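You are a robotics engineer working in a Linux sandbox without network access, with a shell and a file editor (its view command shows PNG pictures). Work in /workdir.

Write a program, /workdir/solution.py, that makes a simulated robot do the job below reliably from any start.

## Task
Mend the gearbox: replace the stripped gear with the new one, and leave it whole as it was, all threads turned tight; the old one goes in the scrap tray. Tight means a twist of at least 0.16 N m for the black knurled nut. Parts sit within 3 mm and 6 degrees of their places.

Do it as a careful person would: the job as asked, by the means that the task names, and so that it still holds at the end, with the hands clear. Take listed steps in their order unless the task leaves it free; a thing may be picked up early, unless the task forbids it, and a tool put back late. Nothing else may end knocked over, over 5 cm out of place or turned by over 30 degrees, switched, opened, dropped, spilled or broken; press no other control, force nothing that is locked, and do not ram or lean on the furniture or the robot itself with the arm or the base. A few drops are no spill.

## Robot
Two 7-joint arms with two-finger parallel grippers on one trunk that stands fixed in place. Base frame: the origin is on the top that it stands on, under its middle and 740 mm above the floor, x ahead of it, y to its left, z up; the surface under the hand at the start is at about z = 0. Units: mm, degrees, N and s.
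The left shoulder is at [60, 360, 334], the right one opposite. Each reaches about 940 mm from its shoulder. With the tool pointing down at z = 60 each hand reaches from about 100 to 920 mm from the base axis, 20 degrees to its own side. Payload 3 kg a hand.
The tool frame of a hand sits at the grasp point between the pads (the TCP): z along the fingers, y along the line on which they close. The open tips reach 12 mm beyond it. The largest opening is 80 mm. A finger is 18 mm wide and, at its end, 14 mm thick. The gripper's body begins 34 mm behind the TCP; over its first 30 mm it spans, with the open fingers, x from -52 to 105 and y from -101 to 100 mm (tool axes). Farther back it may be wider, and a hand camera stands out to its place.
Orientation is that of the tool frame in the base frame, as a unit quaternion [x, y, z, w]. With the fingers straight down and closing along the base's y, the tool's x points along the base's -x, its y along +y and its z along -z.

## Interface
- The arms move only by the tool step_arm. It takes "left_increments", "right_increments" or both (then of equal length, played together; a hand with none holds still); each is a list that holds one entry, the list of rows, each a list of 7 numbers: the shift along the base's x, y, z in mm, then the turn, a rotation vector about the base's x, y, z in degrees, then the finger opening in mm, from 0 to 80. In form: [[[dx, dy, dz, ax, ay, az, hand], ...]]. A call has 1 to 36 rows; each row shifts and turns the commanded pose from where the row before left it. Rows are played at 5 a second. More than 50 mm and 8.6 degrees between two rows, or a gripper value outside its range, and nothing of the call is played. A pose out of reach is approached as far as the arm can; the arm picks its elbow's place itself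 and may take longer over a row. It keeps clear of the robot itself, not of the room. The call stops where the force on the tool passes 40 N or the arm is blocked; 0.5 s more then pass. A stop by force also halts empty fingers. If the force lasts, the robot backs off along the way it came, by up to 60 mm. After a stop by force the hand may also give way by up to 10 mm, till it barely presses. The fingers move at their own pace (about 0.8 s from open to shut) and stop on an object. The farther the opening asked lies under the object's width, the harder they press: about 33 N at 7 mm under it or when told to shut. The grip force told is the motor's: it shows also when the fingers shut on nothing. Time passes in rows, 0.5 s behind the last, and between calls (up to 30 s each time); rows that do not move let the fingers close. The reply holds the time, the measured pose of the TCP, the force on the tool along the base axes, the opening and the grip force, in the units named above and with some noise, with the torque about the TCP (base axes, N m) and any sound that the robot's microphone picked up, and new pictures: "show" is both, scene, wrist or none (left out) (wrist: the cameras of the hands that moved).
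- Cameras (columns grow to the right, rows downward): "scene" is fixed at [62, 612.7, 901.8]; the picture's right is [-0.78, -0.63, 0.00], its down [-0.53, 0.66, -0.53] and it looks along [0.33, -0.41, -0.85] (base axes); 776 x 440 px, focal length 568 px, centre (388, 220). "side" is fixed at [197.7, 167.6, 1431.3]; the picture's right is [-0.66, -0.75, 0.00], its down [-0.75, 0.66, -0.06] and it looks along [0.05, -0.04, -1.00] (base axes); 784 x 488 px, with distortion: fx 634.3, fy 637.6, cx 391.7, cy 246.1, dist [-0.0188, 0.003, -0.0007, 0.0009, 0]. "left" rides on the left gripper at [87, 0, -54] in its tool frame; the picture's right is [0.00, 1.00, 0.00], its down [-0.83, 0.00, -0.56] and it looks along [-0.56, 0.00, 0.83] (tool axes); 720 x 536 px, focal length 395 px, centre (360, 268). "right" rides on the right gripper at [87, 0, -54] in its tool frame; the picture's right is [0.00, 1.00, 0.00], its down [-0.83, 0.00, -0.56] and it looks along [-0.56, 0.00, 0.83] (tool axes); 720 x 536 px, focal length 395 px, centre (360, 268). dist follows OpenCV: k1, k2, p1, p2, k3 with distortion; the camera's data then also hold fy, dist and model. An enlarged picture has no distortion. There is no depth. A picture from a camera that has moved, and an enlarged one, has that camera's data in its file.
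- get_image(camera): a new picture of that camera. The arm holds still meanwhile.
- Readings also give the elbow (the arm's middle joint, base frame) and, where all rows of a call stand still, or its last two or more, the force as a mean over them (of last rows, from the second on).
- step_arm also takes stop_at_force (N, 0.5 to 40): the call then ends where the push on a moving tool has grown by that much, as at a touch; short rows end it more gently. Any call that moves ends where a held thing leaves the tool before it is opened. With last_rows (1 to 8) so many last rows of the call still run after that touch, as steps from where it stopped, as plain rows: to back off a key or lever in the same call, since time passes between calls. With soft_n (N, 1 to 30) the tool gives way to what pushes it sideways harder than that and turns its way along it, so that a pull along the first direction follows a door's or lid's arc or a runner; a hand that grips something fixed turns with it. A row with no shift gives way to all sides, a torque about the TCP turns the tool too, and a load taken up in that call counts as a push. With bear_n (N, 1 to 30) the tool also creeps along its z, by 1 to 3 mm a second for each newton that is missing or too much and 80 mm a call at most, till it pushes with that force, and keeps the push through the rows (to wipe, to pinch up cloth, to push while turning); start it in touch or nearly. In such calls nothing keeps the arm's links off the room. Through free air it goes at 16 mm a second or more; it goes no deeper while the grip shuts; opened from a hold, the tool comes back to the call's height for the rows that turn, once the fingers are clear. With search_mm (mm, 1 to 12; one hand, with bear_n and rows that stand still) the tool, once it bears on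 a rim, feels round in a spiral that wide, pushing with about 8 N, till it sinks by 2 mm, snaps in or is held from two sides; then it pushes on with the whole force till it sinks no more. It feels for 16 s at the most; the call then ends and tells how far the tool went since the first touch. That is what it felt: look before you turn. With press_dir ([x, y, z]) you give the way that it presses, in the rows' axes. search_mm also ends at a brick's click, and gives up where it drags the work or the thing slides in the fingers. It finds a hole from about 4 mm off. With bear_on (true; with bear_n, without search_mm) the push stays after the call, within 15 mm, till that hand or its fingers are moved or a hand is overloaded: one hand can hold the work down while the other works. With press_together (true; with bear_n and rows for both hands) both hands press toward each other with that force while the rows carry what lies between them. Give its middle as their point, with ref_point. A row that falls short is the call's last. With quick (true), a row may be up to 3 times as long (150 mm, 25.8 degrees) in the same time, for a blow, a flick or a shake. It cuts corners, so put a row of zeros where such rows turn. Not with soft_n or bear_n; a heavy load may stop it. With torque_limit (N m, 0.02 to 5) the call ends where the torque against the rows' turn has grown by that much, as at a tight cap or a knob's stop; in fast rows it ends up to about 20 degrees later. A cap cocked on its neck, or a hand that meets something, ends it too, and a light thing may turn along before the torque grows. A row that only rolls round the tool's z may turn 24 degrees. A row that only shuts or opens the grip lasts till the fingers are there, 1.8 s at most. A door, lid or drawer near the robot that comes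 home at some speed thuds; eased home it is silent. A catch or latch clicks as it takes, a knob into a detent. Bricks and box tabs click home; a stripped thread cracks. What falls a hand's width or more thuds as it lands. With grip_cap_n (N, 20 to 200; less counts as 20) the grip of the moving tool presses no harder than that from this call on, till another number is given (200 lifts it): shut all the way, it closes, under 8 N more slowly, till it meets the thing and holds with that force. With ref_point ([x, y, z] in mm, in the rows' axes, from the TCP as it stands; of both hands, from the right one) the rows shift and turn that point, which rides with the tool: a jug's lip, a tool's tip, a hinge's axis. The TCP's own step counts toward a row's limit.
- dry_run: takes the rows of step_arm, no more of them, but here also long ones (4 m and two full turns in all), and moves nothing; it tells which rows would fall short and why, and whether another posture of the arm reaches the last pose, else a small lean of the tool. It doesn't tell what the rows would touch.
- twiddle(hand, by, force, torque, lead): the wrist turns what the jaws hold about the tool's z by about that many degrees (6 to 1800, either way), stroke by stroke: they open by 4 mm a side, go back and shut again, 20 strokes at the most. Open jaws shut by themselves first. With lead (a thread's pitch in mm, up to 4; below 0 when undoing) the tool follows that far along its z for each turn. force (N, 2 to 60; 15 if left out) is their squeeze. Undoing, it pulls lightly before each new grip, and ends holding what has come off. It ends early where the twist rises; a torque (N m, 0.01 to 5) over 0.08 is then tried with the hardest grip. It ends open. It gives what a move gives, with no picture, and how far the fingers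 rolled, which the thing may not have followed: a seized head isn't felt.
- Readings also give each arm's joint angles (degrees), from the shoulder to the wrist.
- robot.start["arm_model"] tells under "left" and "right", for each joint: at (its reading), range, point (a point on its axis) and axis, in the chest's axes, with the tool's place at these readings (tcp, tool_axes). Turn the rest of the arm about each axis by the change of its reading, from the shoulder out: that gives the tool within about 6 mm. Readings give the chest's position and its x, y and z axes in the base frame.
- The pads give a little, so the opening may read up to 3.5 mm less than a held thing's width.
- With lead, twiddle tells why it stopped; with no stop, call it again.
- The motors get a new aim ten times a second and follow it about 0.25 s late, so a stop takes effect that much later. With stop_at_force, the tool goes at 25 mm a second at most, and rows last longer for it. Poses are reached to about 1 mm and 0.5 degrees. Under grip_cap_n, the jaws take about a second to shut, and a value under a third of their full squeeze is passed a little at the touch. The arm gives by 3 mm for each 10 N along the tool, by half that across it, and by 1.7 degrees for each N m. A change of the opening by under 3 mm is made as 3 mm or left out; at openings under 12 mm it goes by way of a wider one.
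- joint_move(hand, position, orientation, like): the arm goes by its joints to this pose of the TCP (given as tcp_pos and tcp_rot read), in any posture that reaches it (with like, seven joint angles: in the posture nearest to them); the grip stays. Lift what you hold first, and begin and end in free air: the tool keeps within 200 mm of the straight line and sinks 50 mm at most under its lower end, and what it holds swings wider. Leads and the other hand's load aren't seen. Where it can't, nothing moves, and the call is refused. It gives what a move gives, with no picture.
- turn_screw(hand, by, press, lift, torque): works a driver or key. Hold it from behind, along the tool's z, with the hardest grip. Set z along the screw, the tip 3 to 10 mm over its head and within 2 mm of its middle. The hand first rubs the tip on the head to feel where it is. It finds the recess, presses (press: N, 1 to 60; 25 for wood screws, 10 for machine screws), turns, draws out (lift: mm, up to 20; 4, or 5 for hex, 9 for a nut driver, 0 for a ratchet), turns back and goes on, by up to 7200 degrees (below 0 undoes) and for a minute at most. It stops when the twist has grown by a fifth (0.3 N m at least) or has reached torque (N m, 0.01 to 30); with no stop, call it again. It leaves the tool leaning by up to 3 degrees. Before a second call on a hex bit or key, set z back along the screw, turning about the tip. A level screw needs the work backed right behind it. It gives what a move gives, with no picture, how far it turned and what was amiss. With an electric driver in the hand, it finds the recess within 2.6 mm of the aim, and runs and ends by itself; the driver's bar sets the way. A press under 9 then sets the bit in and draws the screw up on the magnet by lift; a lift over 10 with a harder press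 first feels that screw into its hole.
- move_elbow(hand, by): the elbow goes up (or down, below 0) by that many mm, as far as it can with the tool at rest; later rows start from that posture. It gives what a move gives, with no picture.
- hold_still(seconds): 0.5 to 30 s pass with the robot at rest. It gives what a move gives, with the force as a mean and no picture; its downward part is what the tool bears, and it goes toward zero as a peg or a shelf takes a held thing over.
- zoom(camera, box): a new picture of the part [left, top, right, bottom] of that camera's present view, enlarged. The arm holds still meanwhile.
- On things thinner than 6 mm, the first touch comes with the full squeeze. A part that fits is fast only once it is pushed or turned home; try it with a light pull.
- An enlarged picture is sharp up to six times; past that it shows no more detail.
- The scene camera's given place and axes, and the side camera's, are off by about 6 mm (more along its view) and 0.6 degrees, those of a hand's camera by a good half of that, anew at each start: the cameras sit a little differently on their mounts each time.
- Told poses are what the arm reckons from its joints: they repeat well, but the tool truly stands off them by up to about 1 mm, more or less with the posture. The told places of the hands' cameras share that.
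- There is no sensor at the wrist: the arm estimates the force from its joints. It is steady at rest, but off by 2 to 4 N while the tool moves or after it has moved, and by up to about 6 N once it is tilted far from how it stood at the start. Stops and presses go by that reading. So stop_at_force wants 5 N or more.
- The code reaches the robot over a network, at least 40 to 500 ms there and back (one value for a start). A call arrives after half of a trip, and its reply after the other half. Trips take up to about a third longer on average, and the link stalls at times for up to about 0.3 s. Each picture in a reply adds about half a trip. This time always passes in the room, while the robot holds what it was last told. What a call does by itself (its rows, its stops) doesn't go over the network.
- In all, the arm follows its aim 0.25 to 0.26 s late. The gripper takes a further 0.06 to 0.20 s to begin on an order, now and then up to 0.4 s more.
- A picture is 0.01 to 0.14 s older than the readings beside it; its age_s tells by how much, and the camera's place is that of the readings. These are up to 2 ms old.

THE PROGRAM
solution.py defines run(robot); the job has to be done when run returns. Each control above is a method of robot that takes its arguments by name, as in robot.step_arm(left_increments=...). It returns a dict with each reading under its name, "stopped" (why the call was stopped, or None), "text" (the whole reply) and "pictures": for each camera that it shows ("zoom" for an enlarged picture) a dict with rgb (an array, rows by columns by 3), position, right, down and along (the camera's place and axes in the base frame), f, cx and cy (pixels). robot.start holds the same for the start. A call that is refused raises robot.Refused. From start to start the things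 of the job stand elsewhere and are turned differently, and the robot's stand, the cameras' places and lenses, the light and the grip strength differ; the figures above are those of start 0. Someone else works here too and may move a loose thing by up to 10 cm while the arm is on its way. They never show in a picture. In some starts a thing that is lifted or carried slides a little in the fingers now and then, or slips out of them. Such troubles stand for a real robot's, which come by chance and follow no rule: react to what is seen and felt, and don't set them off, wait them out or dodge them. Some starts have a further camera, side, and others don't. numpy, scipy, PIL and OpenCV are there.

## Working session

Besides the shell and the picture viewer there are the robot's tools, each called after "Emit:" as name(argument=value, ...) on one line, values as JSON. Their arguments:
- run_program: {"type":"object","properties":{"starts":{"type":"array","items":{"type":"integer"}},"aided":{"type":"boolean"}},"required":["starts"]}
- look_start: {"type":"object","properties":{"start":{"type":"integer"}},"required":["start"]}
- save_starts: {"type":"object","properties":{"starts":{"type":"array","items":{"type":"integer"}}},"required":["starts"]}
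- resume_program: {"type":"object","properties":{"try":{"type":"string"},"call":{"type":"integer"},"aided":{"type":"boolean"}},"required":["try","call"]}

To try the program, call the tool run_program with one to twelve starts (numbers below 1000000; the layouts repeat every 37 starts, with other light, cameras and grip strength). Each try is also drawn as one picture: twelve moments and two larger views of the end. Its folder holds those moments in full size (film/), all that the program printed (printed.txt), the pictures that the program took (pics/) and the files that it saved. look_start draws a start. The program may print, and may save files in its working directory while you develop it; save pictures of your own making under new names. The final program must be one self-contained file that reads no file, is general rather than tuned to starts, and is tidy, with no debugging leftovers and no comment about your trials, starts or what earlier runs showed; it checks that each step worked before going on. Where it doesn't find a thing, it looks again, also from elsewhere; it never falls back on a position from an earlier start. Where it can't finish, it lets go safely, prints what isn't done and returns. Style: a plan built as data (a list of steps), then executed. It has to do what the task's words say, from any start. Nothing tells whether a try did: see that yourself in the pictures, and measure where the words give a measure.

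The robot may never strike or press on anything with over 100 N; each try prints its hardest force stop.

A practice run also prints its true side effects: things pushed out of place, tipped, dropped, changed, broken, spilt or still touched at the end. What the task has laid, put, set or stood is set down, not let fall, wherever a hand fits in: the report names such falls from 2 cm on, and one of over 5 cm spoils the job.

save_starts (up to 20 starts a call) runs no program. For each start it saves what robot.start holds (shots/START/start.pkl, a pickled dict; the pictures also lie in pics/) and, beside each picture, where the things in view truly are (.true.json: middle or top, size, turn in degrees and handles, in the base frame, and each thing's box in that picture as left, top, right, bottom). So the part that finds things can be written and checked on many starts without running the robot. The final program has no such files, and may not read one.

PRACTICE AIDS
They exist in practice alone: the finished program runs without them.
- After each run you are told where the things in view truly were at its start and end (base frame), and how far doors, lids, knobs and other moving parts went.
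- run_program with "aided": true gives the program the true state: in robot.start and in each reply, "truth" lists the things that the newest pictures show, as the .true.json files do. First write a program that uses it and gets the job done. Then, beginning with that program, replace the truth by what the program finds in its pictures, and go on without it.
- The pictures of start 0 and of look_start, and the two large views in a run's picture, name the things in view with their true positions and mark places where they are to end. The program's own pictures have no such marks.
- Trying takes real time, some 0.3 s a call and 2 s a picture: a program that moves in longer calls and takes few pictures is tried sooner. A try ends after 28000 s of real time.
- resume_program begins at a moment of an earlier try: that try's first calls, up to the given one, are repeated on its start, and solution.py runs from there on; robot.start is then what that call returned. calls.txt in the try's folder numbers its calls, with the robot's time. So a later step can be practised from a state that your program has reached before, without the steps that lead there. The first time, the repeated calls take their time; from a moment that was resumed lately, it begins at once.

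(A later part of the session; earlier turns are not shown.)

```bash
cd /workdir && wc -l p1_vision.py p2_job.py && cat p2_job.py | sed -n 1,420p
```

```text
  430 p1_vision.py
  845 p2_job.py
 1275 total


# ---------------------------------------------------------------- moving

TRAVEL_Z, SWING_Z, LOOK_Z = 185.0, 215.0, 165.0
FINGER_TIP, FINGER_HALF, FINGER_THICK, WRIST_BACK = 12.0, 9.0, 15.0, 210.0
# The gripper's slab, camera bar and flange: from and to along the tool's x, half width, distance behind the TCP.
BODY = [(-21.0, 21.0, 102.0, 34.0), (-53.0, 108.0, 19.0, 45.0), (-45.0, 45.0, 45.0, 112.0)]
WRIST_REACH, SLIGHT_PITCH = (300.0, 770.0), 15.0
EASY_ROLL, UTMOST_ROLL = 146.0, (-155.0, 168.0)
WRIST_FROM_OTHER_ARM, TCP_FROM_OTHER_ARM = 215.0, 195.0
# With the wrist closer than ELBOW_LEVEL the elbow stands out behind the shoulder, and a wall may be near.
ELBOW_LEVEL, ELBOW_ROOM = 390.0, 40.0
REST = {"left": (380.0, 600.0, 450.0), "right": (340.0, -350.0, 700.0)}


class Trouble(Exception):
    """A step didn't work out."""


def orientation(yaw, pitch):
    """Fingers down, the camera looking toward `yaw`; with a pitch the wrist leans that way too."""
    return Rotation.from_euler("ZY", [yaw, pitch], degrees=True) * Rotation.from_quat([0, 1, 0, 0])


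def backward(yaw, pitch):
    return orientation(yaw, pitch).apply([0, 0, -1.0])


@lru_cache
def hand_shadows(pitch, opening, rise):
    """Where the hand stays under `rise` above the TCP: middles along its heading, and half sizes."""
    c, s, shadows = np.cos(np.radians(pitch)), np.sin(np.radians(pitch)), []
    fingers = -FINGER_HALF, FINGER_HALF, opening / 2 + FINGER_THICK, -FINGER_TIP
    for first, last, half_width, behind in BODY + [fingers]:
        side, back = np.meshgrid(np.linspace(first, last, 60), np.arange(behind, 250.0, 2.0))
        ahead = (back * s - side * c)[side * s + back * c < rise]
        if ahead.size:
            shadows.append(((ahead.min() + ahead.max()) / 2, (np.ptp(ahead) / 2, half_width)))
    return shadows


class Arm:
    """One arm: `pose` and `width` are what it reads, `pitch` and `opening` what it was told."""

    def __init__(self, robot, side):
        model = robot.start["arm_model"][side]
        self.robot, self.side = robot, side
        self.shoulder = np.array(model["point"][0], float) + robot.start["chest position"]
        self.sense = np.sign(model["axis"][0][2])
        self.mount, self.resting, self.pitch, self.opening = None, False, 0.0, WIDEST
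        self.refused_wrists = []
        self.read(robot.start)
        eye, axes = View(robot.start["pictures"][side], np.zeros(6)).told
        self.tcp_from_camera = axes @ (self.pose[:3] - eye)

    def read(self, reply):
        position = np.array(reply[f"{self.side}_tcp_pos"], float)
        closing = Rotation.from_quat(reply[f"{self.side}_tcp_rot"]).apply([0, 1.0, 0])
        self.pose = np.r_[position, self.unwrapped(np.degrees(np.arctan2(-closing[0], closing[1])), position)]
        self.width = float(reply[f"{self.side}_opening"])

    def bearing(self, position):
        offset = np.asarray(position)[..., :2] - self.shoulder[:2]
        return np.degrees(np.arctan2(offset[..., 1], offset[..., 0]))

    def easiest_yaw(self, position):
        """The yaw that leaves the last joint in the middle of its range."""
        return self.bearing(position) + 45.0 * self.sense

    def unwrapped(self, yaw, position, period=360.0):
        middle = self.easiest_yaw(position)
        return middle + wrap(yaw - middle, period)

    def roll(self, wrist, yaw):
        return wrap(yaw - self.easiest_yaw(wrist)) * self.sense

    def reaches(self, position, yaw, pitch=0.0):
        wrist, other = position + WRIST_BACK * backward(yaw, pitch), self.shoulder * [1, -1, 1]
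        out, roll = apart(wrist, self.shoulder), self.roll(wrist, yaw)
        if pitch > SLIGHT_PITCH:
            leans_out = np.abs(wrap(yaw - self.bearing(position))) < 125
            free = (out > WRIST_REACH[0] - 20) & (np.abs(roll) < EASY_ROLL) & leans_out
        else:
            free = (out > WRIST_REACH[0]) & (UTMOST_ROLL[0] < roll) & (roll < UTMOST_ROLL[1])
        elbow_right = (ELBOW_LEVEL - out) * np.sin(np.radians(self.bearing(wrist))) * (self.side == "right")
        return (free & (out < WRIST_REACH[1]) & (elbow_right < ELBOW_ROOM)
                & (apart(wrist, other) > WRIST_FROM_OTHER_ARM) & (apart(position, other) > TCP_FROM_OTHER_ARM)
                & np.all([apart(wrist, place) > 15 for place in self.refused_wrists], axis=0))

    def stretch(self, position, yaw, pitch):
        """By how much a pose that the arm reaches lies outside its comfortable range."""
        wrist, other = position + WRIST_BACK * backward(yaw, pitch), self.shoulder * [1, -1, 1]
        out, off = apart(wrist, self.shoulder), apart(wrist, other)
        excesses = (360 - out, out - 710, 300 - off, 10 * (245 - off), 260 - apart(position, other),
                    10 * (np.abs(self.roll(wrist, yaw)) - EASY_ROLL))
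        return sum(np.maximum(excess, 0) for excess in excesses)

    def swing(self, position, yaw, pitch=0.0):
        """Takes the empty hand there, high above everything: by the joints while it is nearly upright."""
        self.rise(SWING_Z)
        self.tip(np.clip(self.pitch, -SLIGHT_PITCH, SLIGHT_PITCH))
        slight, yaw = np.clip(pitch, -SLIGHT_PITCH, SLIGHT_PITCH), self.unwrapped(yaw, position)
        wrist = position + WRIST_BACK * backward(yaw, pitch)
        goal, bearing = raised(wrist - WRIST_BACK * backward(yaw, slight), position[2]), self.bearing(wrist)
        like = [self.sense * bearing, 0.0, 0.0, 135.0, 0.0, 50.0, self.sense * (bearing - yaw)]
        try:
            reply = self.robot.joint_move(hand=self.side, position=goal.tolist(), like=[float(q) for q in like],
                                          orientation=orientation(yaw, slight).as_quat().tolist())
        except self.robot.Refused as refusal:
            self.refused_wrists.append(wrist)
            raise Trouble(f"the {self.side} arm can't get there") from refusal
        self.read(reply)
        self.pitch, self.resting = slight, False
        if not reply["stopped"]:
            self.tip(pitch)
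        if reply["stopped"] or np.linalg.norm(self.pose[:3] - position) > 8:
            raise Trouble(f"the {self.side} arm was held up on its way")

    def tip(self, pitch):
        """Leans the hand while the wrist stays over its spot and the TCP at its height."""
        if pitch != self.pitch:
            shift = WRIST_BACK * (backward(self.pose[3], self.pitch) - backward(self.pose[3], pitch))
            rows, self.pitch = self.rows(raised(shift, 0.0), tip=pitch - self.pitch), pitch
            self.play(rows)

    def rest(self):
        if not self.resting:
            self.swing(REST[self.side], 0.0)
            self.resting = True

    def rows(self, shift=(0, 0, 0), turn=0.0, step=30.0, turn_step=8.0, tip=0.0):
        count = int(max(1, np.ceil(np.linalg.norm(shift) / step), np.ceil(np.hypot(turn, tip) / turn_step)))
        return [[*(np.r_[shift, turned([0, tip, turn], self.pose[3])] / count).tolist(), self.opening]] * count

    def play(self, rows, **limit):
        """Plays the rows and lets the arm settle. Tells whether the limit ended them."""
        rows = rows + self.rows()
        for first in range(0, len(rows), 36):
            reply = self.robot.step_arm(**{f"{self.side}_increments": [rows[first:first + 36]]}, **limit)
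            self.read(reply)
            if reply["stopped"]:
                if "stop_at_force" in limit and any(word in reply["stopped"] for word in ("asked", "limit")):
                    return True
                raise Trouble(reply["stopped"])
        return False

    def move(self, position, yaw=None, step=30.0, touch=None):
        """A straight move. With `touch` it ends at that force, and tells whether it did."""
        turn = 0.0 if yaw is None else self.unwrapped(yaw, position) - self.pose[3]
        if self.play(self.rows(position - self.pose[:3], turn, step), **{"stop_at_force": touch} if touch else {}):
            return True
        if np.linalg.norm(self.pose[:3] - position) > 10:
            raise Trouble(f"the {self.side} arm doesn't reach that far")
        return False

    def lift(self, by, **options):
        return self.move(self.pose[:3] + by * UP, **options)

    def rise(self, z):
        if self.pose[2] < z - 2:
            self.lift(z - self.pose[2])

    def grip(self, opening, squeeze=200.0):
        self.opening = float(opening)
        self.play(self.rows(), grip_cap_n=squeeze)

    def look(self):
        picture = self.robot.get_image(camera=self.side)["pictures"][self.side]
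        view = View(picture, np.zeros(6) if self.mount is None else self.mount)
        self.pose = np.r_[view.told[0] + self.tcp_from_camera @ view.told[1], self.pose[3]]
        return view


# ---------------------------------------------------------------- the job

OVERVIEWS = [((330.0, 50.0, 520.0), 0.0), ((350.0, -120.0, 470.0), 20.0), ((360.0, 160.0, 470.0), 20.0)]
# Places from which the camera is measured: turn from the heading, back, aside, height, pitch. The last two are spares.
UPRIGHT_VIEWS = [(0, 0, 0, 300, 15), (-90, 0, 0, 230, 0), (90, 0, 0, 230, 0), (0, 20, 70, 230, 0),
                 (0, 20, -70, 230, 0), (0, 45, 0, SWING_Z, 0), (-60, 0, 0, 260, 0), (60, 0, 0, 260, 0)]
LEANING_VIEWS = [(0, 0, 0, 270, 30), (-50, 0, 0, 250, 30), (50, 0, 0, 250, 30), (0, 0, 50, 230, 40),
                 (0, 0, -50, 230, 40), (-35, 0, 0, 240, 40), (35, 0, 0, 240, 40)]
# The pitches with which a part may be fetched, and how much each counts against a grasp.
PITCHES = {0.0: 0.0, 15.0: 1.5, -15.0: 1.5, 28.0: 3.0, 40.0: 4.0, -25.0: 8.0, 50.0: 10.0}
GOOD_SCORE, SLIDE, LONGEST_SLIDE = 0.3, 1.5, 12.0
# With this squeeze the pads slip round a nut at about twice the twist that it needs.
NUT_SQUEEZE, NUT_LOOSE = 28.0, 30.0
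TRIES = 6
# Where a part is tried that lands on top of its pin: distances from the pin's seen place, and directions.
FEELING = [(0.0, [0]), (1.1, [180, 0, 120, 300, 60, 240]), (2.1, range(0, 360, 36))]


@dataclass
class Grasp:
    arm: Arm
    yaw: float
    pitch: float
    hold: Hold

    def tcp(self, foot):
        """Where the TCP is when the part's foot is there; leaning fingers end as high as upright ones."""
        lean = np.radians(abs(self.pitch))
        rise = FINGER_TIP * (np.cos(lean) - 1) + FINGER_HALF * np.sin(lean)
        return foot + turned([-self.hold.ahead, -self.hold.aside, self.hold.height + rise], self.yaw)

    def resembles(self, other):
        alike = (self.arm, self.pitch, self.hold) == (other.arm, other.pitch, other.hold)
        return alike and abs(wrap(self.yaw - other.yaw)) < 25


class Job:
    """What is known of the scene, and the steps that the plan is made of."""

    def __init__(self, robot):
        self.left, self.right = Arm(robot, "left"), Arm(robot, "right")
        self.arm = self.worker = self.right
        self.board = self.gearbox = self.tray = None
        self.mounted = {part: 0.0 for part in (OLD_GEAR, GREEN_GEAR, YELLOW_GEAR, COVER, MOTOR_NUT, OUTPUT_NUT)}
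        self.loose = {}
        self.load = self.grasp = self.held = self.held_seen = None
        self.failed_spots, self.failed_grasps = [], []

    # -- where things are

    def board_gap(self, places):
        return Block(self.board[:3], self.board[3], BOARD_HALF).gap(Block(places, self.board[3], (0, 0)))

    def on_board(self, places, margin=0.0):
        return self.board_gap(places) < margin

    def in_tray(self, place):
        return Block(self.tray[:3], self.tray[3], TRAY_HALF).gap(Block(place[:3], 0.0, (0, 0))) < 0

    def ground(self, place):
        return TRAY_FLOOR if self.in_tray(place) else BOARD_TOP if self.on_board(place[:3]) else 0.0

    def obstacles(self, without, yaw):
        """All that the hand has to keep off; round things are boxed in with that yaw."""
        box, tray, board = self.gearbox, self.tray, self.board
        blocks = [Block(box[:3], box[3], PLATE_HALF, PLATE_TOP),
                  Block(box[:3], box[3], COVER_HALF if COVER in self.mounted else WORKS_HALF, GEARBOX_TOP), MAST]
        blocks += [Block(placed([0, BOARD_HALF[1] + 100 + gap, 0], board), board[3], (600, 100), top)
                   for gap, top in BEHIND_BOARD]
        blocks += [Block(placed([end * (BOARD_HALF[0] + 100 + gap), 0, 0], board), board[3], (100, 300), top)
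                   for (gap, top), end in product(BESIDE_BOARD, (-1, 1))]
        blocks += [Block(tray[:3] + turned([TRAY_HALF[0] - 3, 0, 0], tray[3] + turn), tray[3] + turn,
                         (3, TRAY_HALF[1]), TRAY_TOP) for turn in (0, 90, 180, 270)]
        return blocks + [Block(pose[:3], pose[3] if part is COVER else yaw, half, pose[2] + top)
                         for part, pose in self.loose.items() if part is not without for half, top in part.shape.tiers]

    def clearance(self, part, foot, grasp):
        """How far the hand keeps from everything else when it holds the part with its foot there."""
        tcp, least = grasp.tcp(foot), np.inf
        for block in self.obstacles(part, grasp.yaw):
            for ahead, half in hand_shadows(grasp.pitch, grasp.hold.span, block.top + 3 - np.max(tcp[..., 2])):
                least = np.minimum(least, block.gap(Block(tcp + turned([ahead, 0, 0], grasp.yaw), grasp.yaw, half)))
        return least

    def stud_reach(self, arm):
        return min(apart(seat_of(nut, self.gearbox), arm.shoulder) for nut in (MOTOR_NUT, OUTPUT_NUT))

    def heading(self):
        """The worker's yaw at the gearbox: along it, the fingers closing across."""
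        return self.worker.unwrapped(self.gearbox[3], self.gearbox, 180.0)

    def other(self, arm):
        return self.left if arm is self.right else self.right

    def use(self, arm):
        self.other(arm).rest()
        self.arm = arm
        if arm.mount is None:
            self.measure_camera(arm)
        return arm

    def survey(self):
        """Finds the board, the gearbox, the tray and the new gear from high above."""
        self.left.rest()
        for position, yaw in OVERVIEWS:
            self.right.swing(position, yaw, 15.0)
            if self.read_overview(self.right.look()):
                self.worker = max(self.left, self.right, key=self.stud_reach)
                return
        raise Trouble("the kit isn't all in sight")

    def read_overview(self, view):
        below = raised(OVERVIEWS[0][0], 0.0)
        score, self.board = search(view, view.blueness(), MAT, below, (120, 240), np.arange(-111, -68, 1.5), 4.0)
        if score < 0.2:
            return False
        span = BOARD_HALF[1] + 60, BOARD_HALF[0] + 40
        score, box = search(view, view.tone(RED), PLATE, self.board, span, np.arange(0, 180, 2.0), 2.5, self.on_board)
        if score < 0.45:
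            return False
        yellow = view.tone(YELLOWISH)
        self.gearbox = max((box + [0, 0, 0, turn] for turn in (0, 180)), key=lambda pose: np.mean(
            view.sample(yellow, view.project(placed(HUB.points * [0.7, 0.7, 1], seat_of(YELLOW_GEAR, pose)))[None])))
        self.tray = self.sight_tray(view, self.board, span)
        if self.tray is None:
            return False
        allowed = self.open_ground(NEW_GEAR, view)
        score, self.loose[NEW_GEAR] = glimpse(view, NEW_GEAR, raised(self.board, BOARD_TOP), span, allowed)
        return score > 0.5

    @staticmethod
    def sight_tray(view, near, span):
        score, pose = search(view, view.tone(REDDISH), TRAY, raised(near, 0.0), span, np.arange(0, 90, 2.0), 2.0)
        return pose if score > 0.5 else None

    def open_ground(self, part, view, tried=()):
        """Tells at which places the part could lie in view without being one of the other things."""
        taken = [pose for other, pose in self.loose.items() if other is not part] + list(tried)

        def allowed(places):
            free = [self.on_board(places, 15.0)] + [apart(places, pose) > 18 for pose in taken]
            rays = (view.eye - places) / (view.eye[2] - BOARD_TOP)
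            for z, half in (PLATE_TOP, PLATE_HALF), (STUD_TOP, COVER_HALF):
                crossing = places + rays * (z - BOARD_TOP - part.shape.height)
                free.append(Block(self.gearbox[:3], self.gearbox[3], half).gap(Block(crossing, 0.0, (0, 0))) > 0)
            return np.all(free, axis=0)

        return allowed

    def measure_camera(self, arm):
        """Finds how the hand's camera really sits, from views of the gearbox with the hand turned and shifted."""
        upright = arm is self.worker
        places, views, poses, yaws = UPRIGHT_VIEWS if upright else LEANING_VIEWS, [], [], []
        for turn, back, aside, z, pitch in places:
            if len(views) == len(places) - 2:
                break
            easiest = arm.easiest_yaw(self.gearbox)
            yaw = (self.heading() if upright else arm.bearing(self.gearbox)) + turn
            yaw = np.clip(yaw, easiest - EASY_ROLL - 6, easiest + EASY_ROLL + 6)
            try:
                arm.swing(self.gearbox[:3] + turned([-back, aside, z], yaw), yaw, pitch)
            except Trouble:
                continue
            view, heights = arm.look(), np.arange(-12, 13, 4.0)
            pose = sight_gearbox(view, self.gearbox, 18, 3, heights)
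            if pose is None:
                pose = sight_gearbox(view, self.gearbox, 130, 45, heights[1::2])
                if pose is None:
                    continue
                views, poses, yaws = [], [], []
            self.gearbox = pose * [1, 1, 0, 1]
            views.append(view)
            poses.append(pose)
            yaws.append(yaw)
        if len(views) < 4 or np.ptp(yaws) < 45:
            raise Trouble("too few views of the gearbox")
        mount, gearbox, share = fit_mount(views, poses, YELLOW_GEAR in self.mounted)
        if share < 0.6:
            raise Trouble("the views of the gearbox don't agree")
        arm.mount, self.gearbox = mount, gearbox

    def go_over(self, position, yaw, pitch=0.0):
        """Brings the hand there from above: by the joints when it is empty, else in a straight line."""
        arm = self.arm
        far = arm.pitch != pitch or apart(arm.pose, position) > 30 or abs(wrap(yaw - arm.pose[3])) > 30
        if far and self.load is None:
            arm.swing(raised(position, max(position[2], SWING_Z)), yaw, pitch)
        arm.rise(min(position[2], TRAVEL_Z))
        if np.linalg.norm(arm.pose[:3] - position) > 2 or abs(wrap(yaw - arm.pose[3])) > 1:
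            arm.move(position, yaw)

    def look_at_gearbox(self):
        """Measures the gearbox from just above it and returns that view."""
        if self.load is None:
            if self.stud_reach(self.worker) < WRIST_REACH[0]:
                self.worker = max(self.left, self.right, key=self.stud_reach)
            self.use(self.worker)
        close = 45, SWING_Z if self.load is COVER else TRAVEL_Z
        for back, z in close, close, (20, 300), close, (70, 240), close:
            self.go_over(self.gearbox[:3] + turned([-back, 0, z], self.heading()), self.heading())
            view = self.arm.look()
            pose = sight_gearbox(view, self.gearbox, 8, 3)
            pose = sight_gearbox(view, self.gearbox, 130, 45) if pose is None else pose
            if pose is not None:
                moved, self.gearbox = relative(self.gearbox, pose), pose
                if (back, z) == close and apart(moved, np.zeros(2)) < 12 and abs(moved[3]) < 8:
                    return view
        raise Trouble("the gearbox isn't in sight")

    # -- taking and leaving parts

    def seat_twist(self, part, pose, yaw):
        """How far off its heading the worker will be turned at the gearbox if it takes the part with that yaw."""
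        return wrap(yaw - pose[3] - part.shape.hold_phase - self.heading() + self.gearbox[3], part.shape.period)

    def choose_grasp(self, part, near=None):
        """The best way to take a loose part: upright by the worker if that has room, and much like `near`."""
        pose, shape, best = self.loose[part], part.shape, (np.inf, None)
        ways = [(pitch, hold, yaw) for pitch, hold in [(0.0, shape.hold), *product(PITCHES, shape.makeshifts)]
                for yaw in pose[3] + shape.hold_phase + np.arange(0, 360, hold.yaw_step)]
        for arm, (pitch, hold, yaw) in product((self.worker, self.other(self.worker)), ways):
            grasp = Grasp(arm, arm.unwrapped(yaw, pose), pitch, hold)
            tcp = grasp.tcp(pose[:3])
            cost = 16 * (arm is not self.worker or hold is not shape.hold) + 2 * (arm is not self.worker)
            cost += PITCHES[pitch] + abs(hold.ahead) / 10 + abs(hold.aside) / 2
            cost += abs(self.seat_twist(part, pose, yaw)) / 8
            cost += abs(wrap(yaw - (arm.bearing(pose) if pitch > SLIGHT_PITCH else arm.easiest_yaw(pose)))) / 30
            cost += 10 * sum(map(grasp.resembles, self.failed_grasps)) - 4 * bool(near and grasp.resembles(near))
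            if cost < best[0] and arm.reaches(tcp, yaw, pitch):
                room = self.clearance(part, pose[:3], grasp)
                cost += 5 * max(5 - room, 0) + 0.4 * max(15 - room, 0) + arm.stretch(tcp, yaw, pitch) / 12
                if room > -2 and cost < best[0]:
                    best = cost, grasp
        return best[1]

    def find(self, part):
        """Hovers over a loose part and measures it. Returns the grasp that the hand is set for."""
        tried = []
        for _ in range(10):
            grasp, near = self.choose_grasp(part), self.loose[part]
            if grasp is None:
                tried.append(near)
                self.loose[part] = self.scan(part, tried)
                continue
            arm, hover = self.use(grasp.arm), near[:3] + turned([grasp.pitch - 30, 0, 0], grasp.yaw)
            if part is not COVER or not arm.reaches(hover, grasp.yaw, grasp.pitch):
```

```bash
cd /workdir && ls runs/037_start127 && sed -n '380,700p' runs/037_start127/trace.txt | cut -c1-220 | head -200
```

```text
calls.txt
core_used.txt
film
film.png
log.pkl
pics
printed.txt
solution.py
trace.txt
 260  528.5     . r step [48.6 64.3  0.   0. ] p [317.5, 61.1, 230.5] F [-1.3, 0.2, -0.1] Mz -0.2 op 80.0   
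 261  530.2     . r join  p [397.6, -1.0, 230.3] F [-0.2, 0.3, 0.8] Mz -0.1 op 80.0 [ 48   6  -1 124  -2  65  -4]  
 262  532.5     . r step [-49. -64.   0.   0.] p [349.9, -65.5, 229.7] F [-3.8, -1.0, -1.3] Mz -0.03 op 80.0   
 263  532.5     sight_gearbox [309.3 -35.1  -0.  273.1] 18 3 [-12.  -8.  -4.   0.   4.   8.  12.] -> [309.6 -35.   -1.4 273.2]
 263  532.5     fit_mount ([309.4 -35.   -1.2 273.2], [309.  -35.9  -1.3 273.2], [308.8 -33.9  -1.4 273.2], [309.3 -35.1  -1.1 273.1], [309.6 -35.   -1.4 273.2]) False -> ([ 0.7 -1.3 -1.1 -0.1  0.1 -0.3], [307.9 -35.    
 264  534.6    . r step [49. 64.  0.  0.] p [398.6, -1.5, 230.1] F [-0.3, 0.8, 1.7] Mz -0.1 op 80.0   
 265  536.9    . r join  p [241.3, 162.3, 214.7] F [-0.1, -0.9, 1.5] Mz -0.24 op 80.0 [ 73  11   1 123 -20  50 -67]  
 266  538.0    . r step [ 40. -19.   0.   0.] p [281.7, 143.3, 215.3] F [-0.7, 1.6, 2.2] Mz -0.33 op 80.0   
 267  539.2    . r step [ -0.4  -0.2 -50.3   0. ] p [281.1, 143.4, 163.9] F [0.6, 1.3, 2.1] Mz -0.27 op 80.0   
 268  539.2    glimpse new gear [281.3 143.1  12. ] 14 -> (0.87, [283.3 143.1  12.    0. ])
 268  539.2    sight new gear [283.3 143.1  12.    0. ] -> (0.76, [282.6 143.5  12.   19.6])
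 268  539.2   find  -> <right y156 p28 h23.5/0>
 268  539.2   close_on new gear [282.6 143.5  12.   19.6] <right y156 p28 h23.5/0>
 269  540.4    . r step [ 2.9 -0.7  0.   1. ] p [283.8, 142.6, 164.4] F [-1.0, 0.8, 1.3] Mz -0.28 op 28.1   
 270  545.8    . r step [  -1.2    0.9 -114.4    0. ] 11.0 p [281.8, 142.2, 49.4] F [-1.5, 1.1, 2.5] Mz -0.14 op 28.1   
 271  547.8    . r step [  0.8   1.3 -11.1   0.2] 8.0 p [281.7, 143.3, 38.0] F [-1.8, -0.4, 3.0] Mz -0.14 op 28.1   
 272  549.1    . r step [0. 0. 0. 0.] p [282.1, 143.4, 38.1] F [-2.9, -1.2, 1.9] Mz -0.14 op 15.8   
 273  550.9   . r step [  0.    0.  146.9   0. ] p [282.1, 142.9, 185.8] F [-1.0, 0.7, 0.7] Mz -0.26 op 15.8   
 273  550.9  set_down [204.9  -8.2  12. ] 175.81
 274  552.9   . r step [ -77.7 -151.1   -0.8   19.9] p [204.9, -7.7, 184.4] F [-0.3, 0.9, 0.1] Mz -0.28 op 15.8   
 275  559.3   . r step [  -0.5   -0.5 -137.3    0. ] 11.0 p [204.9, -7.7, 47.6] F [-0.1, 0.3, -0.4] Mz -0.15 op 15.8   
 276  562.3   . r step [ -0.5  -0.5 -18.5   0. ] 7.0 p [205.0, -7.8, 38.5] F [0.5, 0.9, 2.9] Mz -0.23 op 15.8  ose now lies on the row's line, as far along as the tool got 
 277  563.3   . r step [0.  0.  1.2 0. ] p [205.0, -7.9, 39.4] F [1.2, -0.6, 0.3] Mz -0.16 op 15.8   
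 277  563.3   release 
 278  564.5    . r step [0. 0. 0. 0.] p [205.0, -7.9, 39.3] F [0.9, -0.4, 0.5] Mz -0.16 op 23.7   
 279  566.3   . r step [  0.    0.  145.7   0. ] p [204.6, -8.0, 185.0] F [-0.7, 1.2, 1.5] Mz -0.26 op 23.7   
 279  566.3  fit new gear
 279  566.3   take_upright new gear left
 279  566.3    take new gear
 279  566.3     find new gear
 279  566.3      choose_grasp new gear
 279  566.3      choose_grasp  -> <left y-1 p0 h21.5/0>
 280  567.6      . r step [ 0.  0. 30.  0.] p [204.8, -8.3, 215.4] F [1.2, -1.3, 2.3] Mz -0.08 op 23.7   
 281  568.8      . r step [-44.1   3.4   0.    0. ] p [160.5, -4.1, 215.5] F [0.2, 2.4, -0.6] Mz -0.31 op 23.7   
 282  571.9      . r join  p [340.1, -350.1, 699.9] F [0.6, 0.0, 0.5] Mz -0.19 op 23.7 [  2 -32   0  93   0 120   2]  
 283  575.1      . l join  p [205.6, -7.8, 215.1] F [1.5, 0.8, -2.0] Mz -0.12 op 54.8 [ 54 -16  15 155   6  41  63]  
 284  576.3      . l step [ -0.2  -0.1 -50.1  -0. ] p [205.0, -7.5, 165.4] F [0.7, -0.2, -0.9] Mz -0.1 op 79.6   
 285  576.3      glimpse new gear [205.4  -7.9  12. ] 14 -> (0.84, [205.4  -5.9  12.    0. ])
 285  576.3      sight new gear [205.4  -5.9  12.    0. ] -> (0.69, [204.5  -6.8  12.   34.5])
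 285  576.3      choose_grasp new gear <left y-1 p0 h21.5/0>
 285  576.3      choose_grasp  -> <left y-6 p0 h21.5/0>
 285  576.3     find  -> <left y-6 p0 h21.5/0>
 285  576.3     close_on new gear [204.5  -6.8  12.   34.5] <left y-6 p0 h21.5/0>
 286  577.7      . l step [-0.9  0.9  0.  -4.8] p [204.4, -6.8, 164.8] F [-0.2, -0.1, -0.8] Mz -0.19 op 28.3   
 287  583.1      . l step [   0.1   -0.  -114.8    0. ] 11.0 p [204.9, -7.5, 50.1] F [-0.7, -0.3, 0.6] Mz -0.13 op 28.3   
 288  585.6      . l step [ -0.4   0.7 -16.6  -0. ] 8.0 p [204.2, -6.8, 33.7] F [0.0, -1.1, -0.1] Mz -0.09 op 28.3   
 289  586.8      . l step [0. 0. 0. 0.] p [204.3, -6.9, 33.9] F [0.2, -1.2, 0.1] Mz -0.06 op 16.1   
 290  588.8     . l step [  0.    0.  151.1   0. ] p [204.1, -6.1, 185.0] F [0.3, -0.6, -2.2] Mz -0.05 op 16.1   
 290  588.8    free_spot left
 290  588.8    free_spot  -> ([264.5 135.2  12. ], -61.50)
 290  588.8    set_down [264.5 135.2  12. ] -61.50
 291  591.2     . l step [ 60.4 141.4   0.  -56. ] p [264.1, 135.0, 184.7] F [0.1, -1.6, -0.4] Mz -0.05 op 16.1   
 292  597.8     . l step [   0.4    0.3 -141.8    0. ] 11.0 p [264.4, 135.6, 42.6] F [-0.8, 0.0, -0.3] Mz -0.03 op 16.1   
 293  600.8     . l step [  0.1  -0.3 -17.7   0. ] 7.0 p [264.4, 134.8, 33.6] F [0.3, -0.4, 0.5] Mz -0.05 op 16.1  ose now lies on the row's line, as far along as the tool got 
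 294  601.7     . l step [0.  0.  1.2 0. ] p [264.2, 134.9, 34.6] F [-0.4, -0.6, -1.8] Mz -0.11 op 16.1   
 294  601.7     release 
 295  603.1      . l step [0. 0. 0. 0.] p [264.3, 134.9, 34.6] F [-0.2, -0.8, -1.9] Mz -0.08 op 24.1   
 296  605.1     . l step [  0.    0.  150.4   0. ] p [264.6, 135.6, 185.2] F [0.9, 0.0, -2.3] Mz -0.24 op 24.1   
 296  605.1    take new gear
 296  605.1     find new gear
 296  605.1      choose_grasp new gear
 296  605.1      choose_grasp  -> <left y-93 p0 h13/0>
 297  606.2      . l step [ 0.   0.  29.8  0. ] p [264.3, 135.2, 215.3] F [0.3, -0.7, -1.5] Mz -0.17 op 79.6   
 298  607.5      . l join  p [264.6, 135.1, 215.8] F [-1.1, 1.2, -0.8] Mz -0.02 op 79.6 [ 60 -35 -16 170 -12  45 -37]  
 299  608.7      . l step [ -0.3  -0.3 -50.8   0.1] p [264.3, 134.8, 164.7] F [1.3, 0.3, 0.6] Mz -0.02 op 79.6   
 300  608.7      glimpse new gear [264.3 134.8  12. ] 14 -> (0.86, [264.3 134.8  12.    0. ])
 300  608.7      sight new gear [264.3 134.8  12.    0. ] -> (0.70, [264.4 134.9  12.   14.1])
 300  608.7      choose_grasp new gear <left y-93 p0 h13/0>
 300  608.7      choose_grasp  -> <left y-94 p0 h13/0>
 300  608.7     find  -> <left y-94 p0 h13/0>
 300  608.7     close_on new gear [264.4 134.9  12.   14.1] <left y-94 p0 h13/0>
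 301  610.0      . l step [ 1.3  0.5  0.  -0.6] p [264.9, 134.6, 164.3] F [0.4, 0.3, 0.4] Mz -0.02 op 61.6   
 302  615.3      . l step [  -0.5    0.3 -114.3    0. ] 11.0 p [265.3, 134.5, 48.8] F [0.1, 0.1, 0.4] Mz 0.01 op 61.6   
 303  618.5      . l step [ -0.9   0.4 -23.8  -0.1] 8.0 p [264.5, 134.7, 25.0] F [-0.7, 0.2, 0.4] Mz -0.02 op 61.6   
 304  620.2      . l step [0. 0. 0. 0.] p [264.0, 134.6, 24.9] F [-0.5, -0.1, -1.0] Mz -0.07 op 46.6   
 305  620.2      sight new gear [263.1 134.9  11.9  14.1] True -> (0.58, [263.7 134.7  11.9  13.9])
 306  622.4     . l step [  0.    0.  160.2   0. ] p [263.8, 135.5, 185.0] F [-0.4, -0.2, -2.8] Mz -0.18 op 46.6   
 306  622.4   look_at_gearbox 
 307  624.2    . l step [  41.4 -125.6    0.     7.3] p [305.9, 9.5, 185.3] F [-1.6, 0.6, -0.2] Mz -0.07 op 46.6   
 308  624.2    sight_gearbox [307.9 -35.    0.  273.5] 8 3 -> [308.1 -35.3   0.  273.2]
 308  624.2   look_at_gearbox  -> ..
 308  624.2   sight new gear [304.9   9.3 172.4  21.7] True -> (0.34, [305.5   9.2 172.4  21.2])
 309  625.4   . l step [  2.4 -29.6   0.   -0.4] p [307.5, -20.1, 184.9] F [-1.1, 2.2, -0.7] Mz -0.1 op 46.6   
 310  628.0   . l step [ -0.3  -0.6 -43.2   0. ] 11.0 p [307.9, -20.9, 142.7] F [0.9, -0.3, 0.3] Mz -0.04 op 46.6   
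 311  628.9   . l step [-0.7  0.2 -4.   0.2] p [306.9, -20.7, 138.3] F [1.4, -0.4, -0.6] Mz -0.12 op 46.6   
 312  630.9   . l step [  0.    0.  -44.4   0. ] 9.0 p [307.5, -20.5, 133.0] F [0.1, 0.5, 0.7] Mz -0.03 op 46.6  ose now lies on the row's line, as far along as the tool got 
 313  632.0   . l step [0.  0.  4.5 0. ] p [307.5, -20.8, 137.6] F [0.0, -0.2, -1.2] Mz -0.13 op 46.6   
 314  633.0   . l step [-0.3  1.2  0.   0.2] p [307.3, -19.9, 137.6] F [-0.2, -0.7, -0.7] Mz -0.05 op 46.6   
 315  639.5   . l step [  0.    0.  -43.7   0. ] 9.0 p [307.3, -19.9, 97.9] F [0.4, -1.1, -0.4] Mz 0.07 op 46.6  ose now lies on the row's line, as far along as the tool got 
 316  640.5   . l step [0.  0.  0.6 0. ] p [307.3, -19.7, 98.9] F [0.3, -1.5, -1.1] Mz 0.08 op 46.6   
 316  640.5   release 
 317  641.7    . l step [0. 0. 0. 0.] p [307.3, -19.7, 98.9] F [0.5, -1.4, -1.0] Mz 0.06 op 54.8   
 318  643.1   . l step [ 0.   0.  86.1  0. ] p [307.3, -19.3, 184.7] F [-0.2, -0.6, -1.6] Mz -0.1 op 54.8   
 318  643.1  take green gear
 318  643.1   find green gear
 319  644.2    . l step [ 0.   0.  30.3  0. ] p [306.9, -19.9, 215.1] F [-0.6, -0.2, -2.1] Mz -0.18 op 79.6   
 320  646.2    . l join  p [247.1, -201.4, 214.4] F [1.2, 0.1, -0.8] Mz 0.07 op 79.6 [ 75  23  -4 102   1  70  -4]  
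 321  647.4    . l step [  0.4  -0.1 -49.4  -0.1] p [247.9, -201.2, 166.0] F [1.0, -0.6, -0.1] Mz 0.13 op 79.6   
 322  647.4    glimpse green gear [ 247.5 -201.5   12. ] 14 -> (0.89, [ 247.5 -201.5   12.     0. ])
 322  647.4    sight green gear [ 247.5 -201.5   12.     0. ] -> (0.59, [ 247.1 -201.    12.    28.5])
 322  647.4   find  -> <left y-75 p15 h21.5/0>
 322  647.4   close_on green gear [ 247.1 -201.    12.    28.5] <left y-75 p15 h21.5/0>
 323  648.5    . l step [-0.2  0.7  0.  -0.2] p [247.9, -201.1, 165.8] F [1.2, -0.8, 0.0] Mz 0.14 op 27.8   
 324  654.1    . l step [  -0.8    0.1 -115.8    0. ] 11.0 p [247.9, -200.3, 50.2] F [1.6, 0.4, 0.8] Mz -0.02 op 27.8   
 325  656.5    . l step [ -0.8  -0.7 -14.8   0.2] 8.0 p [247.0, -201.6, 36.4] F [1.2, 0.0, 0.0] Mz -0.03 op 27.8   
 326  657.6    . l step [0. 0. 0. 0.] p [247.0, -201.6, 36.6] F [1.3, 0.0, 0.5] Mz -0.03 op 15.9   
 327  659.4   . l step [  0.    0.  148.4   0. ] p [247.0, -201.3, 184.6] F [0.2, -1.0, -2.3] Mz -0.17 op 15.9   
 327  659.4  set_down [ 228.1 -187.8   12. ] -65.94
 328  660.8   . l step [-18.7  13.    0.4   9.7] p [228.4, -188.5, 184.7] F [1.5, -1.5, -0.9] Mz 0.03 op 15.9   
 329  667.2   . l step [  -0.1    0.2 -139.1    0. ] 11.0 p [228.6, -188.6, 44.5] F [-0.8, -1.3, 0.6] Mz 0.1 op 15.9   
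 330  670.3   . l step [ -0.3   0.3 -16.9   0. ] 7.0 p [228.5, -188.4, 36.5] F [0.0, -0.6, 0.7] Mz 0.11 op 15.9  ose now lies on the row's line, as far along as the tool got 
 331  671.3   . l step [0.  0.  1.2 0. ] p [228.5, -188.6, 37.5] F [0.1, -0.5, -0.6] Mz 0.13 op 15.9   
 331  671.3   release 
 332  672.5    . l step [0. 0. 0. 0.] p [228.5, -188.6, 37.5] F [0.0, -0.6, -0.5] Mz 0.12 op 23.8   
 333  674.2   . l step [  0.    0.  147.5   0. ] p [228.5, -188.4, 185.2] F [-0.9, -0.3, -1.3] Mz -0.05 op 23.8   
 333  674.2  fit green gear
 333  674.2   take_upright green gear left
 333  674.2    take green gear
 333  674.2     find green gear
 333  674.2      choose_grasp green gear
 333  674.2      choose_grasp  -> <left y-82 p0 h13/0>
 334  675.8      . l step [ 0.   0.  29.8  0. ] p [228.5, -188.4, 214.7] F [1.0, -1.1, -1.7] Mz 0.01 op 80.0   
 335  677.1      . l join  p [228.5, -188.1, 215.1] F [0.0, -0.8, -0.6] Mz -0.12 op 80.0 [ 72  13   1 120   0  47  -9]  
 336  678.2      . l step [ -0.2  -0.  -50.1   0.3] p [228.4, -188.0, 165.2] F [1.6, 1.0, -0.5] Mz 0.08 op 80.0   
 337  678.2      glimpse green gear [ 228.3 -188.1   12. ] 14 -> (0.90, [ 228.3 -188.1   12.     0. ])
 337  678.2      sight green gear [ 228.3 -188.1   12.     0. ] -> (0.61, [ 228.2 -187.9   12.     3.1])
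 337  678.2      choose_grasp green gear <left y-82 p0 h13/0>
 337  678.2      choose_grasp  -> <left y-81 p0 h13/0>
 337  678.2     find  -> <left y-81 p0 h13/0>
 337  678.2     close_on green gear [ 228.2 -187.9   12.     3.1] <left y-81 p0 h13/0>
 338  679.5      . l step [0.7 0.4 0.  0.4] p [228.8, -188.0, 165.3] F [1.2, 0.8, -1.3] Mz 0.08 op 61.9   
 339  685.0      . l step [  -0.6    0.1 -115.3    0. ] 11.0 p [228.7, -187.9, 49.8] F [0.3, -1.1, -0.1] Mz 0.07 op 61.9   
 340  688.4      . l step [ -0.5   0.  -24.8  -0.1] 8.0 p [228.7, -187.8, 24.8] F [0.6, -1.0, 0.0] Mz -0.03 op 61.9   
 341  690.1      . l step [0. 0. 0. 0.] p [228.5, -187.8, 24.8] F [0.6, -1.4, -0.3] Mz -0.05 op 46.6   
 342  690.1      sight green gear [ 227.8 -188.2   12.     3.1] True -> (0.45, [ 228.1 -187.7   12.     3.1])
 343  692.3     . l step [  0.    0.  160.2   0. ] p [228.8, -187.6, 185.4] F [0.2, -0.1, -2.5] Mz -0.08 op 46.6   
 343  692.3   look_at_gearbox 
 344  694.6    . l step [ 76.7 197.3  -0.4  -5.8] p [305.0, 10.1, 184.5] F [-0.2, -0.4, -2.1] Mz -0.03 op 46.6   
 345  694.6    sight_gearbox [308.1 -35.3   0.  273.2] 8 3 -> [308.2 -35.    0.  273.2]
 345  694.6   look_at_gearbox  -> ..
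 345  694.6   sight green gear [304.4   9.7 171.6  -2.6] True -> (0.40, [304.9  10.3 171.6  -2.9])
 346  696.0   . l step [  4.7 -59.7   0.  -12.2] p [310.4, -50.1, 183.8] F [1.0, 1.6, -1.3] Mz 0.03 op 46.6   
 347  698.6   . l step [ -1.4   0.2 -42.2   0. ] 11.0 p [308.5, -49.5, 142.1] F [1.3, 0.8, -1.1] Mz -0.02 op 46.6   
 348  699.6   . l step [ 0.5 -0.4 -3.5 -0. ] p [309.0, -50.6, 138.9] F [1.1, 1.6, -0.2] Mz -0.08 op 46.6   
 349  701.8   . l step [  0.    0.  -36.1   0. ] 9.0 p [309.2, -50.2, 132.5] F [0.0, 1.5, 0.3] Mz -0.1 op 46.6  ose now lies on the row's line, as far along as the tool got 
 350  703.0   . l step [0.  0.  4.5 0. ] p [309.1, -50.2, 136.8] F [-0.1, 0.4, -3.5] Mz -0.15 op 46.6   
 351  704.0   . l step [ 0.1  1.4  0.  -0. ] p [309.2, -49.2, 136.6] F [0.7, -0.2, -2.6] Mz -0.11 op 46.6   
 352  709.1   . l step [  0.    0.  -33.8   0. ] 9.0 p [309.2, -49.1, 107.3] F [-0.4, 0.0, 0.9] Mz 0.0 op 46.6  ose now lies on the row's line, as far along as the tool got 
 353  710.1   . l step [0.  0.  0.6 0. ] p [309.2, -49.2, 108.3] F [-0.5, -0.1, -0.5] Mz -0.04 op 46.6   
 353  710.1   release 
 354  711.2    . l step [0. 0. 0. 0.] p [309.2, -49.2, 108.3] F [-1.0, -0.3, -0.2] Mz -0.04 op 54.8   
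 355  712.6   . l step [ 0.   0.  76.7  0. ] p [309.1, -48.7, 184.9] F [0.4, -0.8, -2.8] Mz -0.12 op 54.8   
 355  712.6  take yellow gear
 355  712.6   find yellow gear
 356  713.8    . l step [ 0.   0.  30.1  0. ] p [308.8, -48.5, 214.5] F [0.0, 0.1, -2.5] Mz -0.19 op 79.6   
 356  713.8    REFUSED joint_move [202.6746730534362, -95.09913863488231, 215.0] it found no way there; nothing moved
 356  713.8    REFUSED joint_move [202.6746730534362, -95.09913863488231, 215.0] it found no way there; nothing moved
 356  713.8    choose_grasp yellow gear None
 356  713.8    choose_grasp  -> <left y-2 p0 h27/0>
 357  717.4    . l join  p [202.9, -95.4, 215.1] F [2.0, -0.3, -1.2] Mz 0.0 op 79.6 [ 67  -2   6 140   0  42  71]  
 358  718.5    . l step [ -0.2   0.3 -50.1  -0. ] p [202.7, -94.4, 165.0] F [-1.2, -0.2, -0.8] Mz 0.07 op 79.6   
 359  718.5    glimpse yellow gear [202.7 -95.1  12. ] 14 -> (0.92, [200.7 -95.1  12.    0. ])
 359  718.5    sight yellow gear [200.7 -95.1  12.    0. ] -> (0.68, [202.1 -94.2  12.   -0.3])
 359  718.5    choose_grasp yellow gear <left y-2 p0 h27/0>
 359  718.5    choose_grasp  -> <left y-0 p0 h27/0>
 359  718.5   find  -> <left y-0 p0 h27/0>
 359  718.5   close_on yellow gear [202.1 -94.2  12.   -0.3] <left y-0 p0 h27/0>
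 360  720.2    . l step [-0.8  0.1  0.   1.6] p [201.8, -94.3, 165.0] F [0.7, -0.5, -0.7] Mz -0.01 op 33.6   
 361  725.2    . l step [   0.3    0.1 -103.     0. ] 11.0 p [201.5, -95.1, 62.3] F [0.9, 0.0, -1.0] Mz -0.04 op 33.6   
 362  728.4    . l step [  0.6   0.9 -23.3  -0.1] 8.0 p [201.5, -93.1, 39.0] F [1.7, -0.6, -0.2] Mz -0.01 op 33.6   
 363  729.7    . l step [0. 0. 0. 0.] p [201.5, -93.1, 39.3] F [1.6, 0.3, 0.1] Mz -0.03 op 15.3   
 364  729.7    sight yellow gear [202.3 -93.1  11.9  -0.3] True -> (0.39, [202.6 -92.5  11.9  -0.6])
 365  731.7   . l step [  0.    0.  145.8   0. ] p [201.4, -92.8, 185.2] F [1.1, -0.7, -1.5] Mz -0.12 op 15.1   
 365  731.7  set_down [218.5  58.8  12. ] -23.68
 366  733.7   . l step [ 16.5 151.8  -0.2 -23.1] p [218.2, 58.5, 184.9] F [0.9, -0.1, -1.9] Mz -0.1 op 15.1   
 367  740.1   . l step [  -0.3    0.5 -136.6    0. ] 11.0 p [218.4, 58.4, 48.1] F [-0.9, 0.1, -0.8] Mz -0.08 op 15.1   
 368  742.1   . l step [ -0.5   0.6 -17.8   0. ] 7.0 p [218.5, 58.6, 43.8] F [0.2, 0.2, -0.9] Mz -0.02 op 15.1  ose now lies on the row's line, as far along as the tool got 
 369  743.1   . l step [0.  0.  1.2 0. ] p [218.4, 58.5, 44.5] F [0.0, 0.5, -2.1] Mz -0.07 op 15.1   
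 369  743.1   release 
 370  744.3    . l step [0. 0. 0. 0.] p [218.4, 58.5, 44.5] F [0.0, 0.5, -2.1] Mz -0.08 op 23.1   
 371  746.0   . l step [  0.    0.  140.5   0. ] p [218.5, 58.9, 185.5] F [-0.8, 0.1, -2.3] Mz -0.11 op 23.1   
 371  746.0  fit yellow gear
 371  746.0   take_upright yellow gear left
 371  746.0    take yellow gear
 371  746.0     find yellow gear
 371  746.0      choose_grasp yellow gear
 371  746.0      choose_grasp  -> <left y-11 p0 h27/0>
 372  747.3      . l step [  0.4  -0.6 -20.5  12.4] p [218.8, 57.3, 164.6] F [0.8, -0.9, -0.3] Mz 0.06 op 79.5   
 373  747.3      glimpse yellow gear [218.9  58.3  12. ] 14 -> (0.92, [218.9  58.3  12.    0. ])
 373  747.3      sight yellow gear [218.9  58.3  12.    0. ] -> (0.66, [219.   58.9  12.    1. ])
 373  747.3      choose_grasp yellow gear <left y-11 p0 h27/0>
 373  747.3      choose_grasp  -> <left y-11 p0 h27/0>
 373  747.3     find  -> <left y-11 p0 h27/0>
 373  747.3     close_on yellow gear [219.   58.9  12.    1. ] <left y-11 p0 h27/0>
 374  748.5      . l step [0.1 1.4 0.  0.1] p [218.6, 59.1, 164.5] F [1.4, -1.4, -0.7] Mz 0.06 op 33.9   
 375  753.5      . l step [   0.4   -0.2 -102.5    0. ] 11.0 p [219.0, 59.1, 62.0] F [0.1, 0.0, 0.3] Mz -0.15 op 33.9   
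 376  756.6      . l step [  0.   -0.2 -23.    0.1] 8.0 p [219.2, 58.7, 39.4] F [-0.7, -1.4, -0.5] Mz -0.05 op 33.9   
 377  758.0      . l step [0. 0. 0. 0.] p [219.2, 58.7, 39.6] F [-0.4, -0.8, 0.1] Mz -0.04 op 15.0   
 378  758.0      sight yellow gear [219.1  58.7  12.    1. ] True -> (0.36, [219.5  59.2  12.    0.9])
 379  759.9     . l step [  0.    0.  145.4   0. ] p [218.7, 59.4, 185.0] F [0.3, -1.0, -2.6] Mz -0.11 op 15.0   
```

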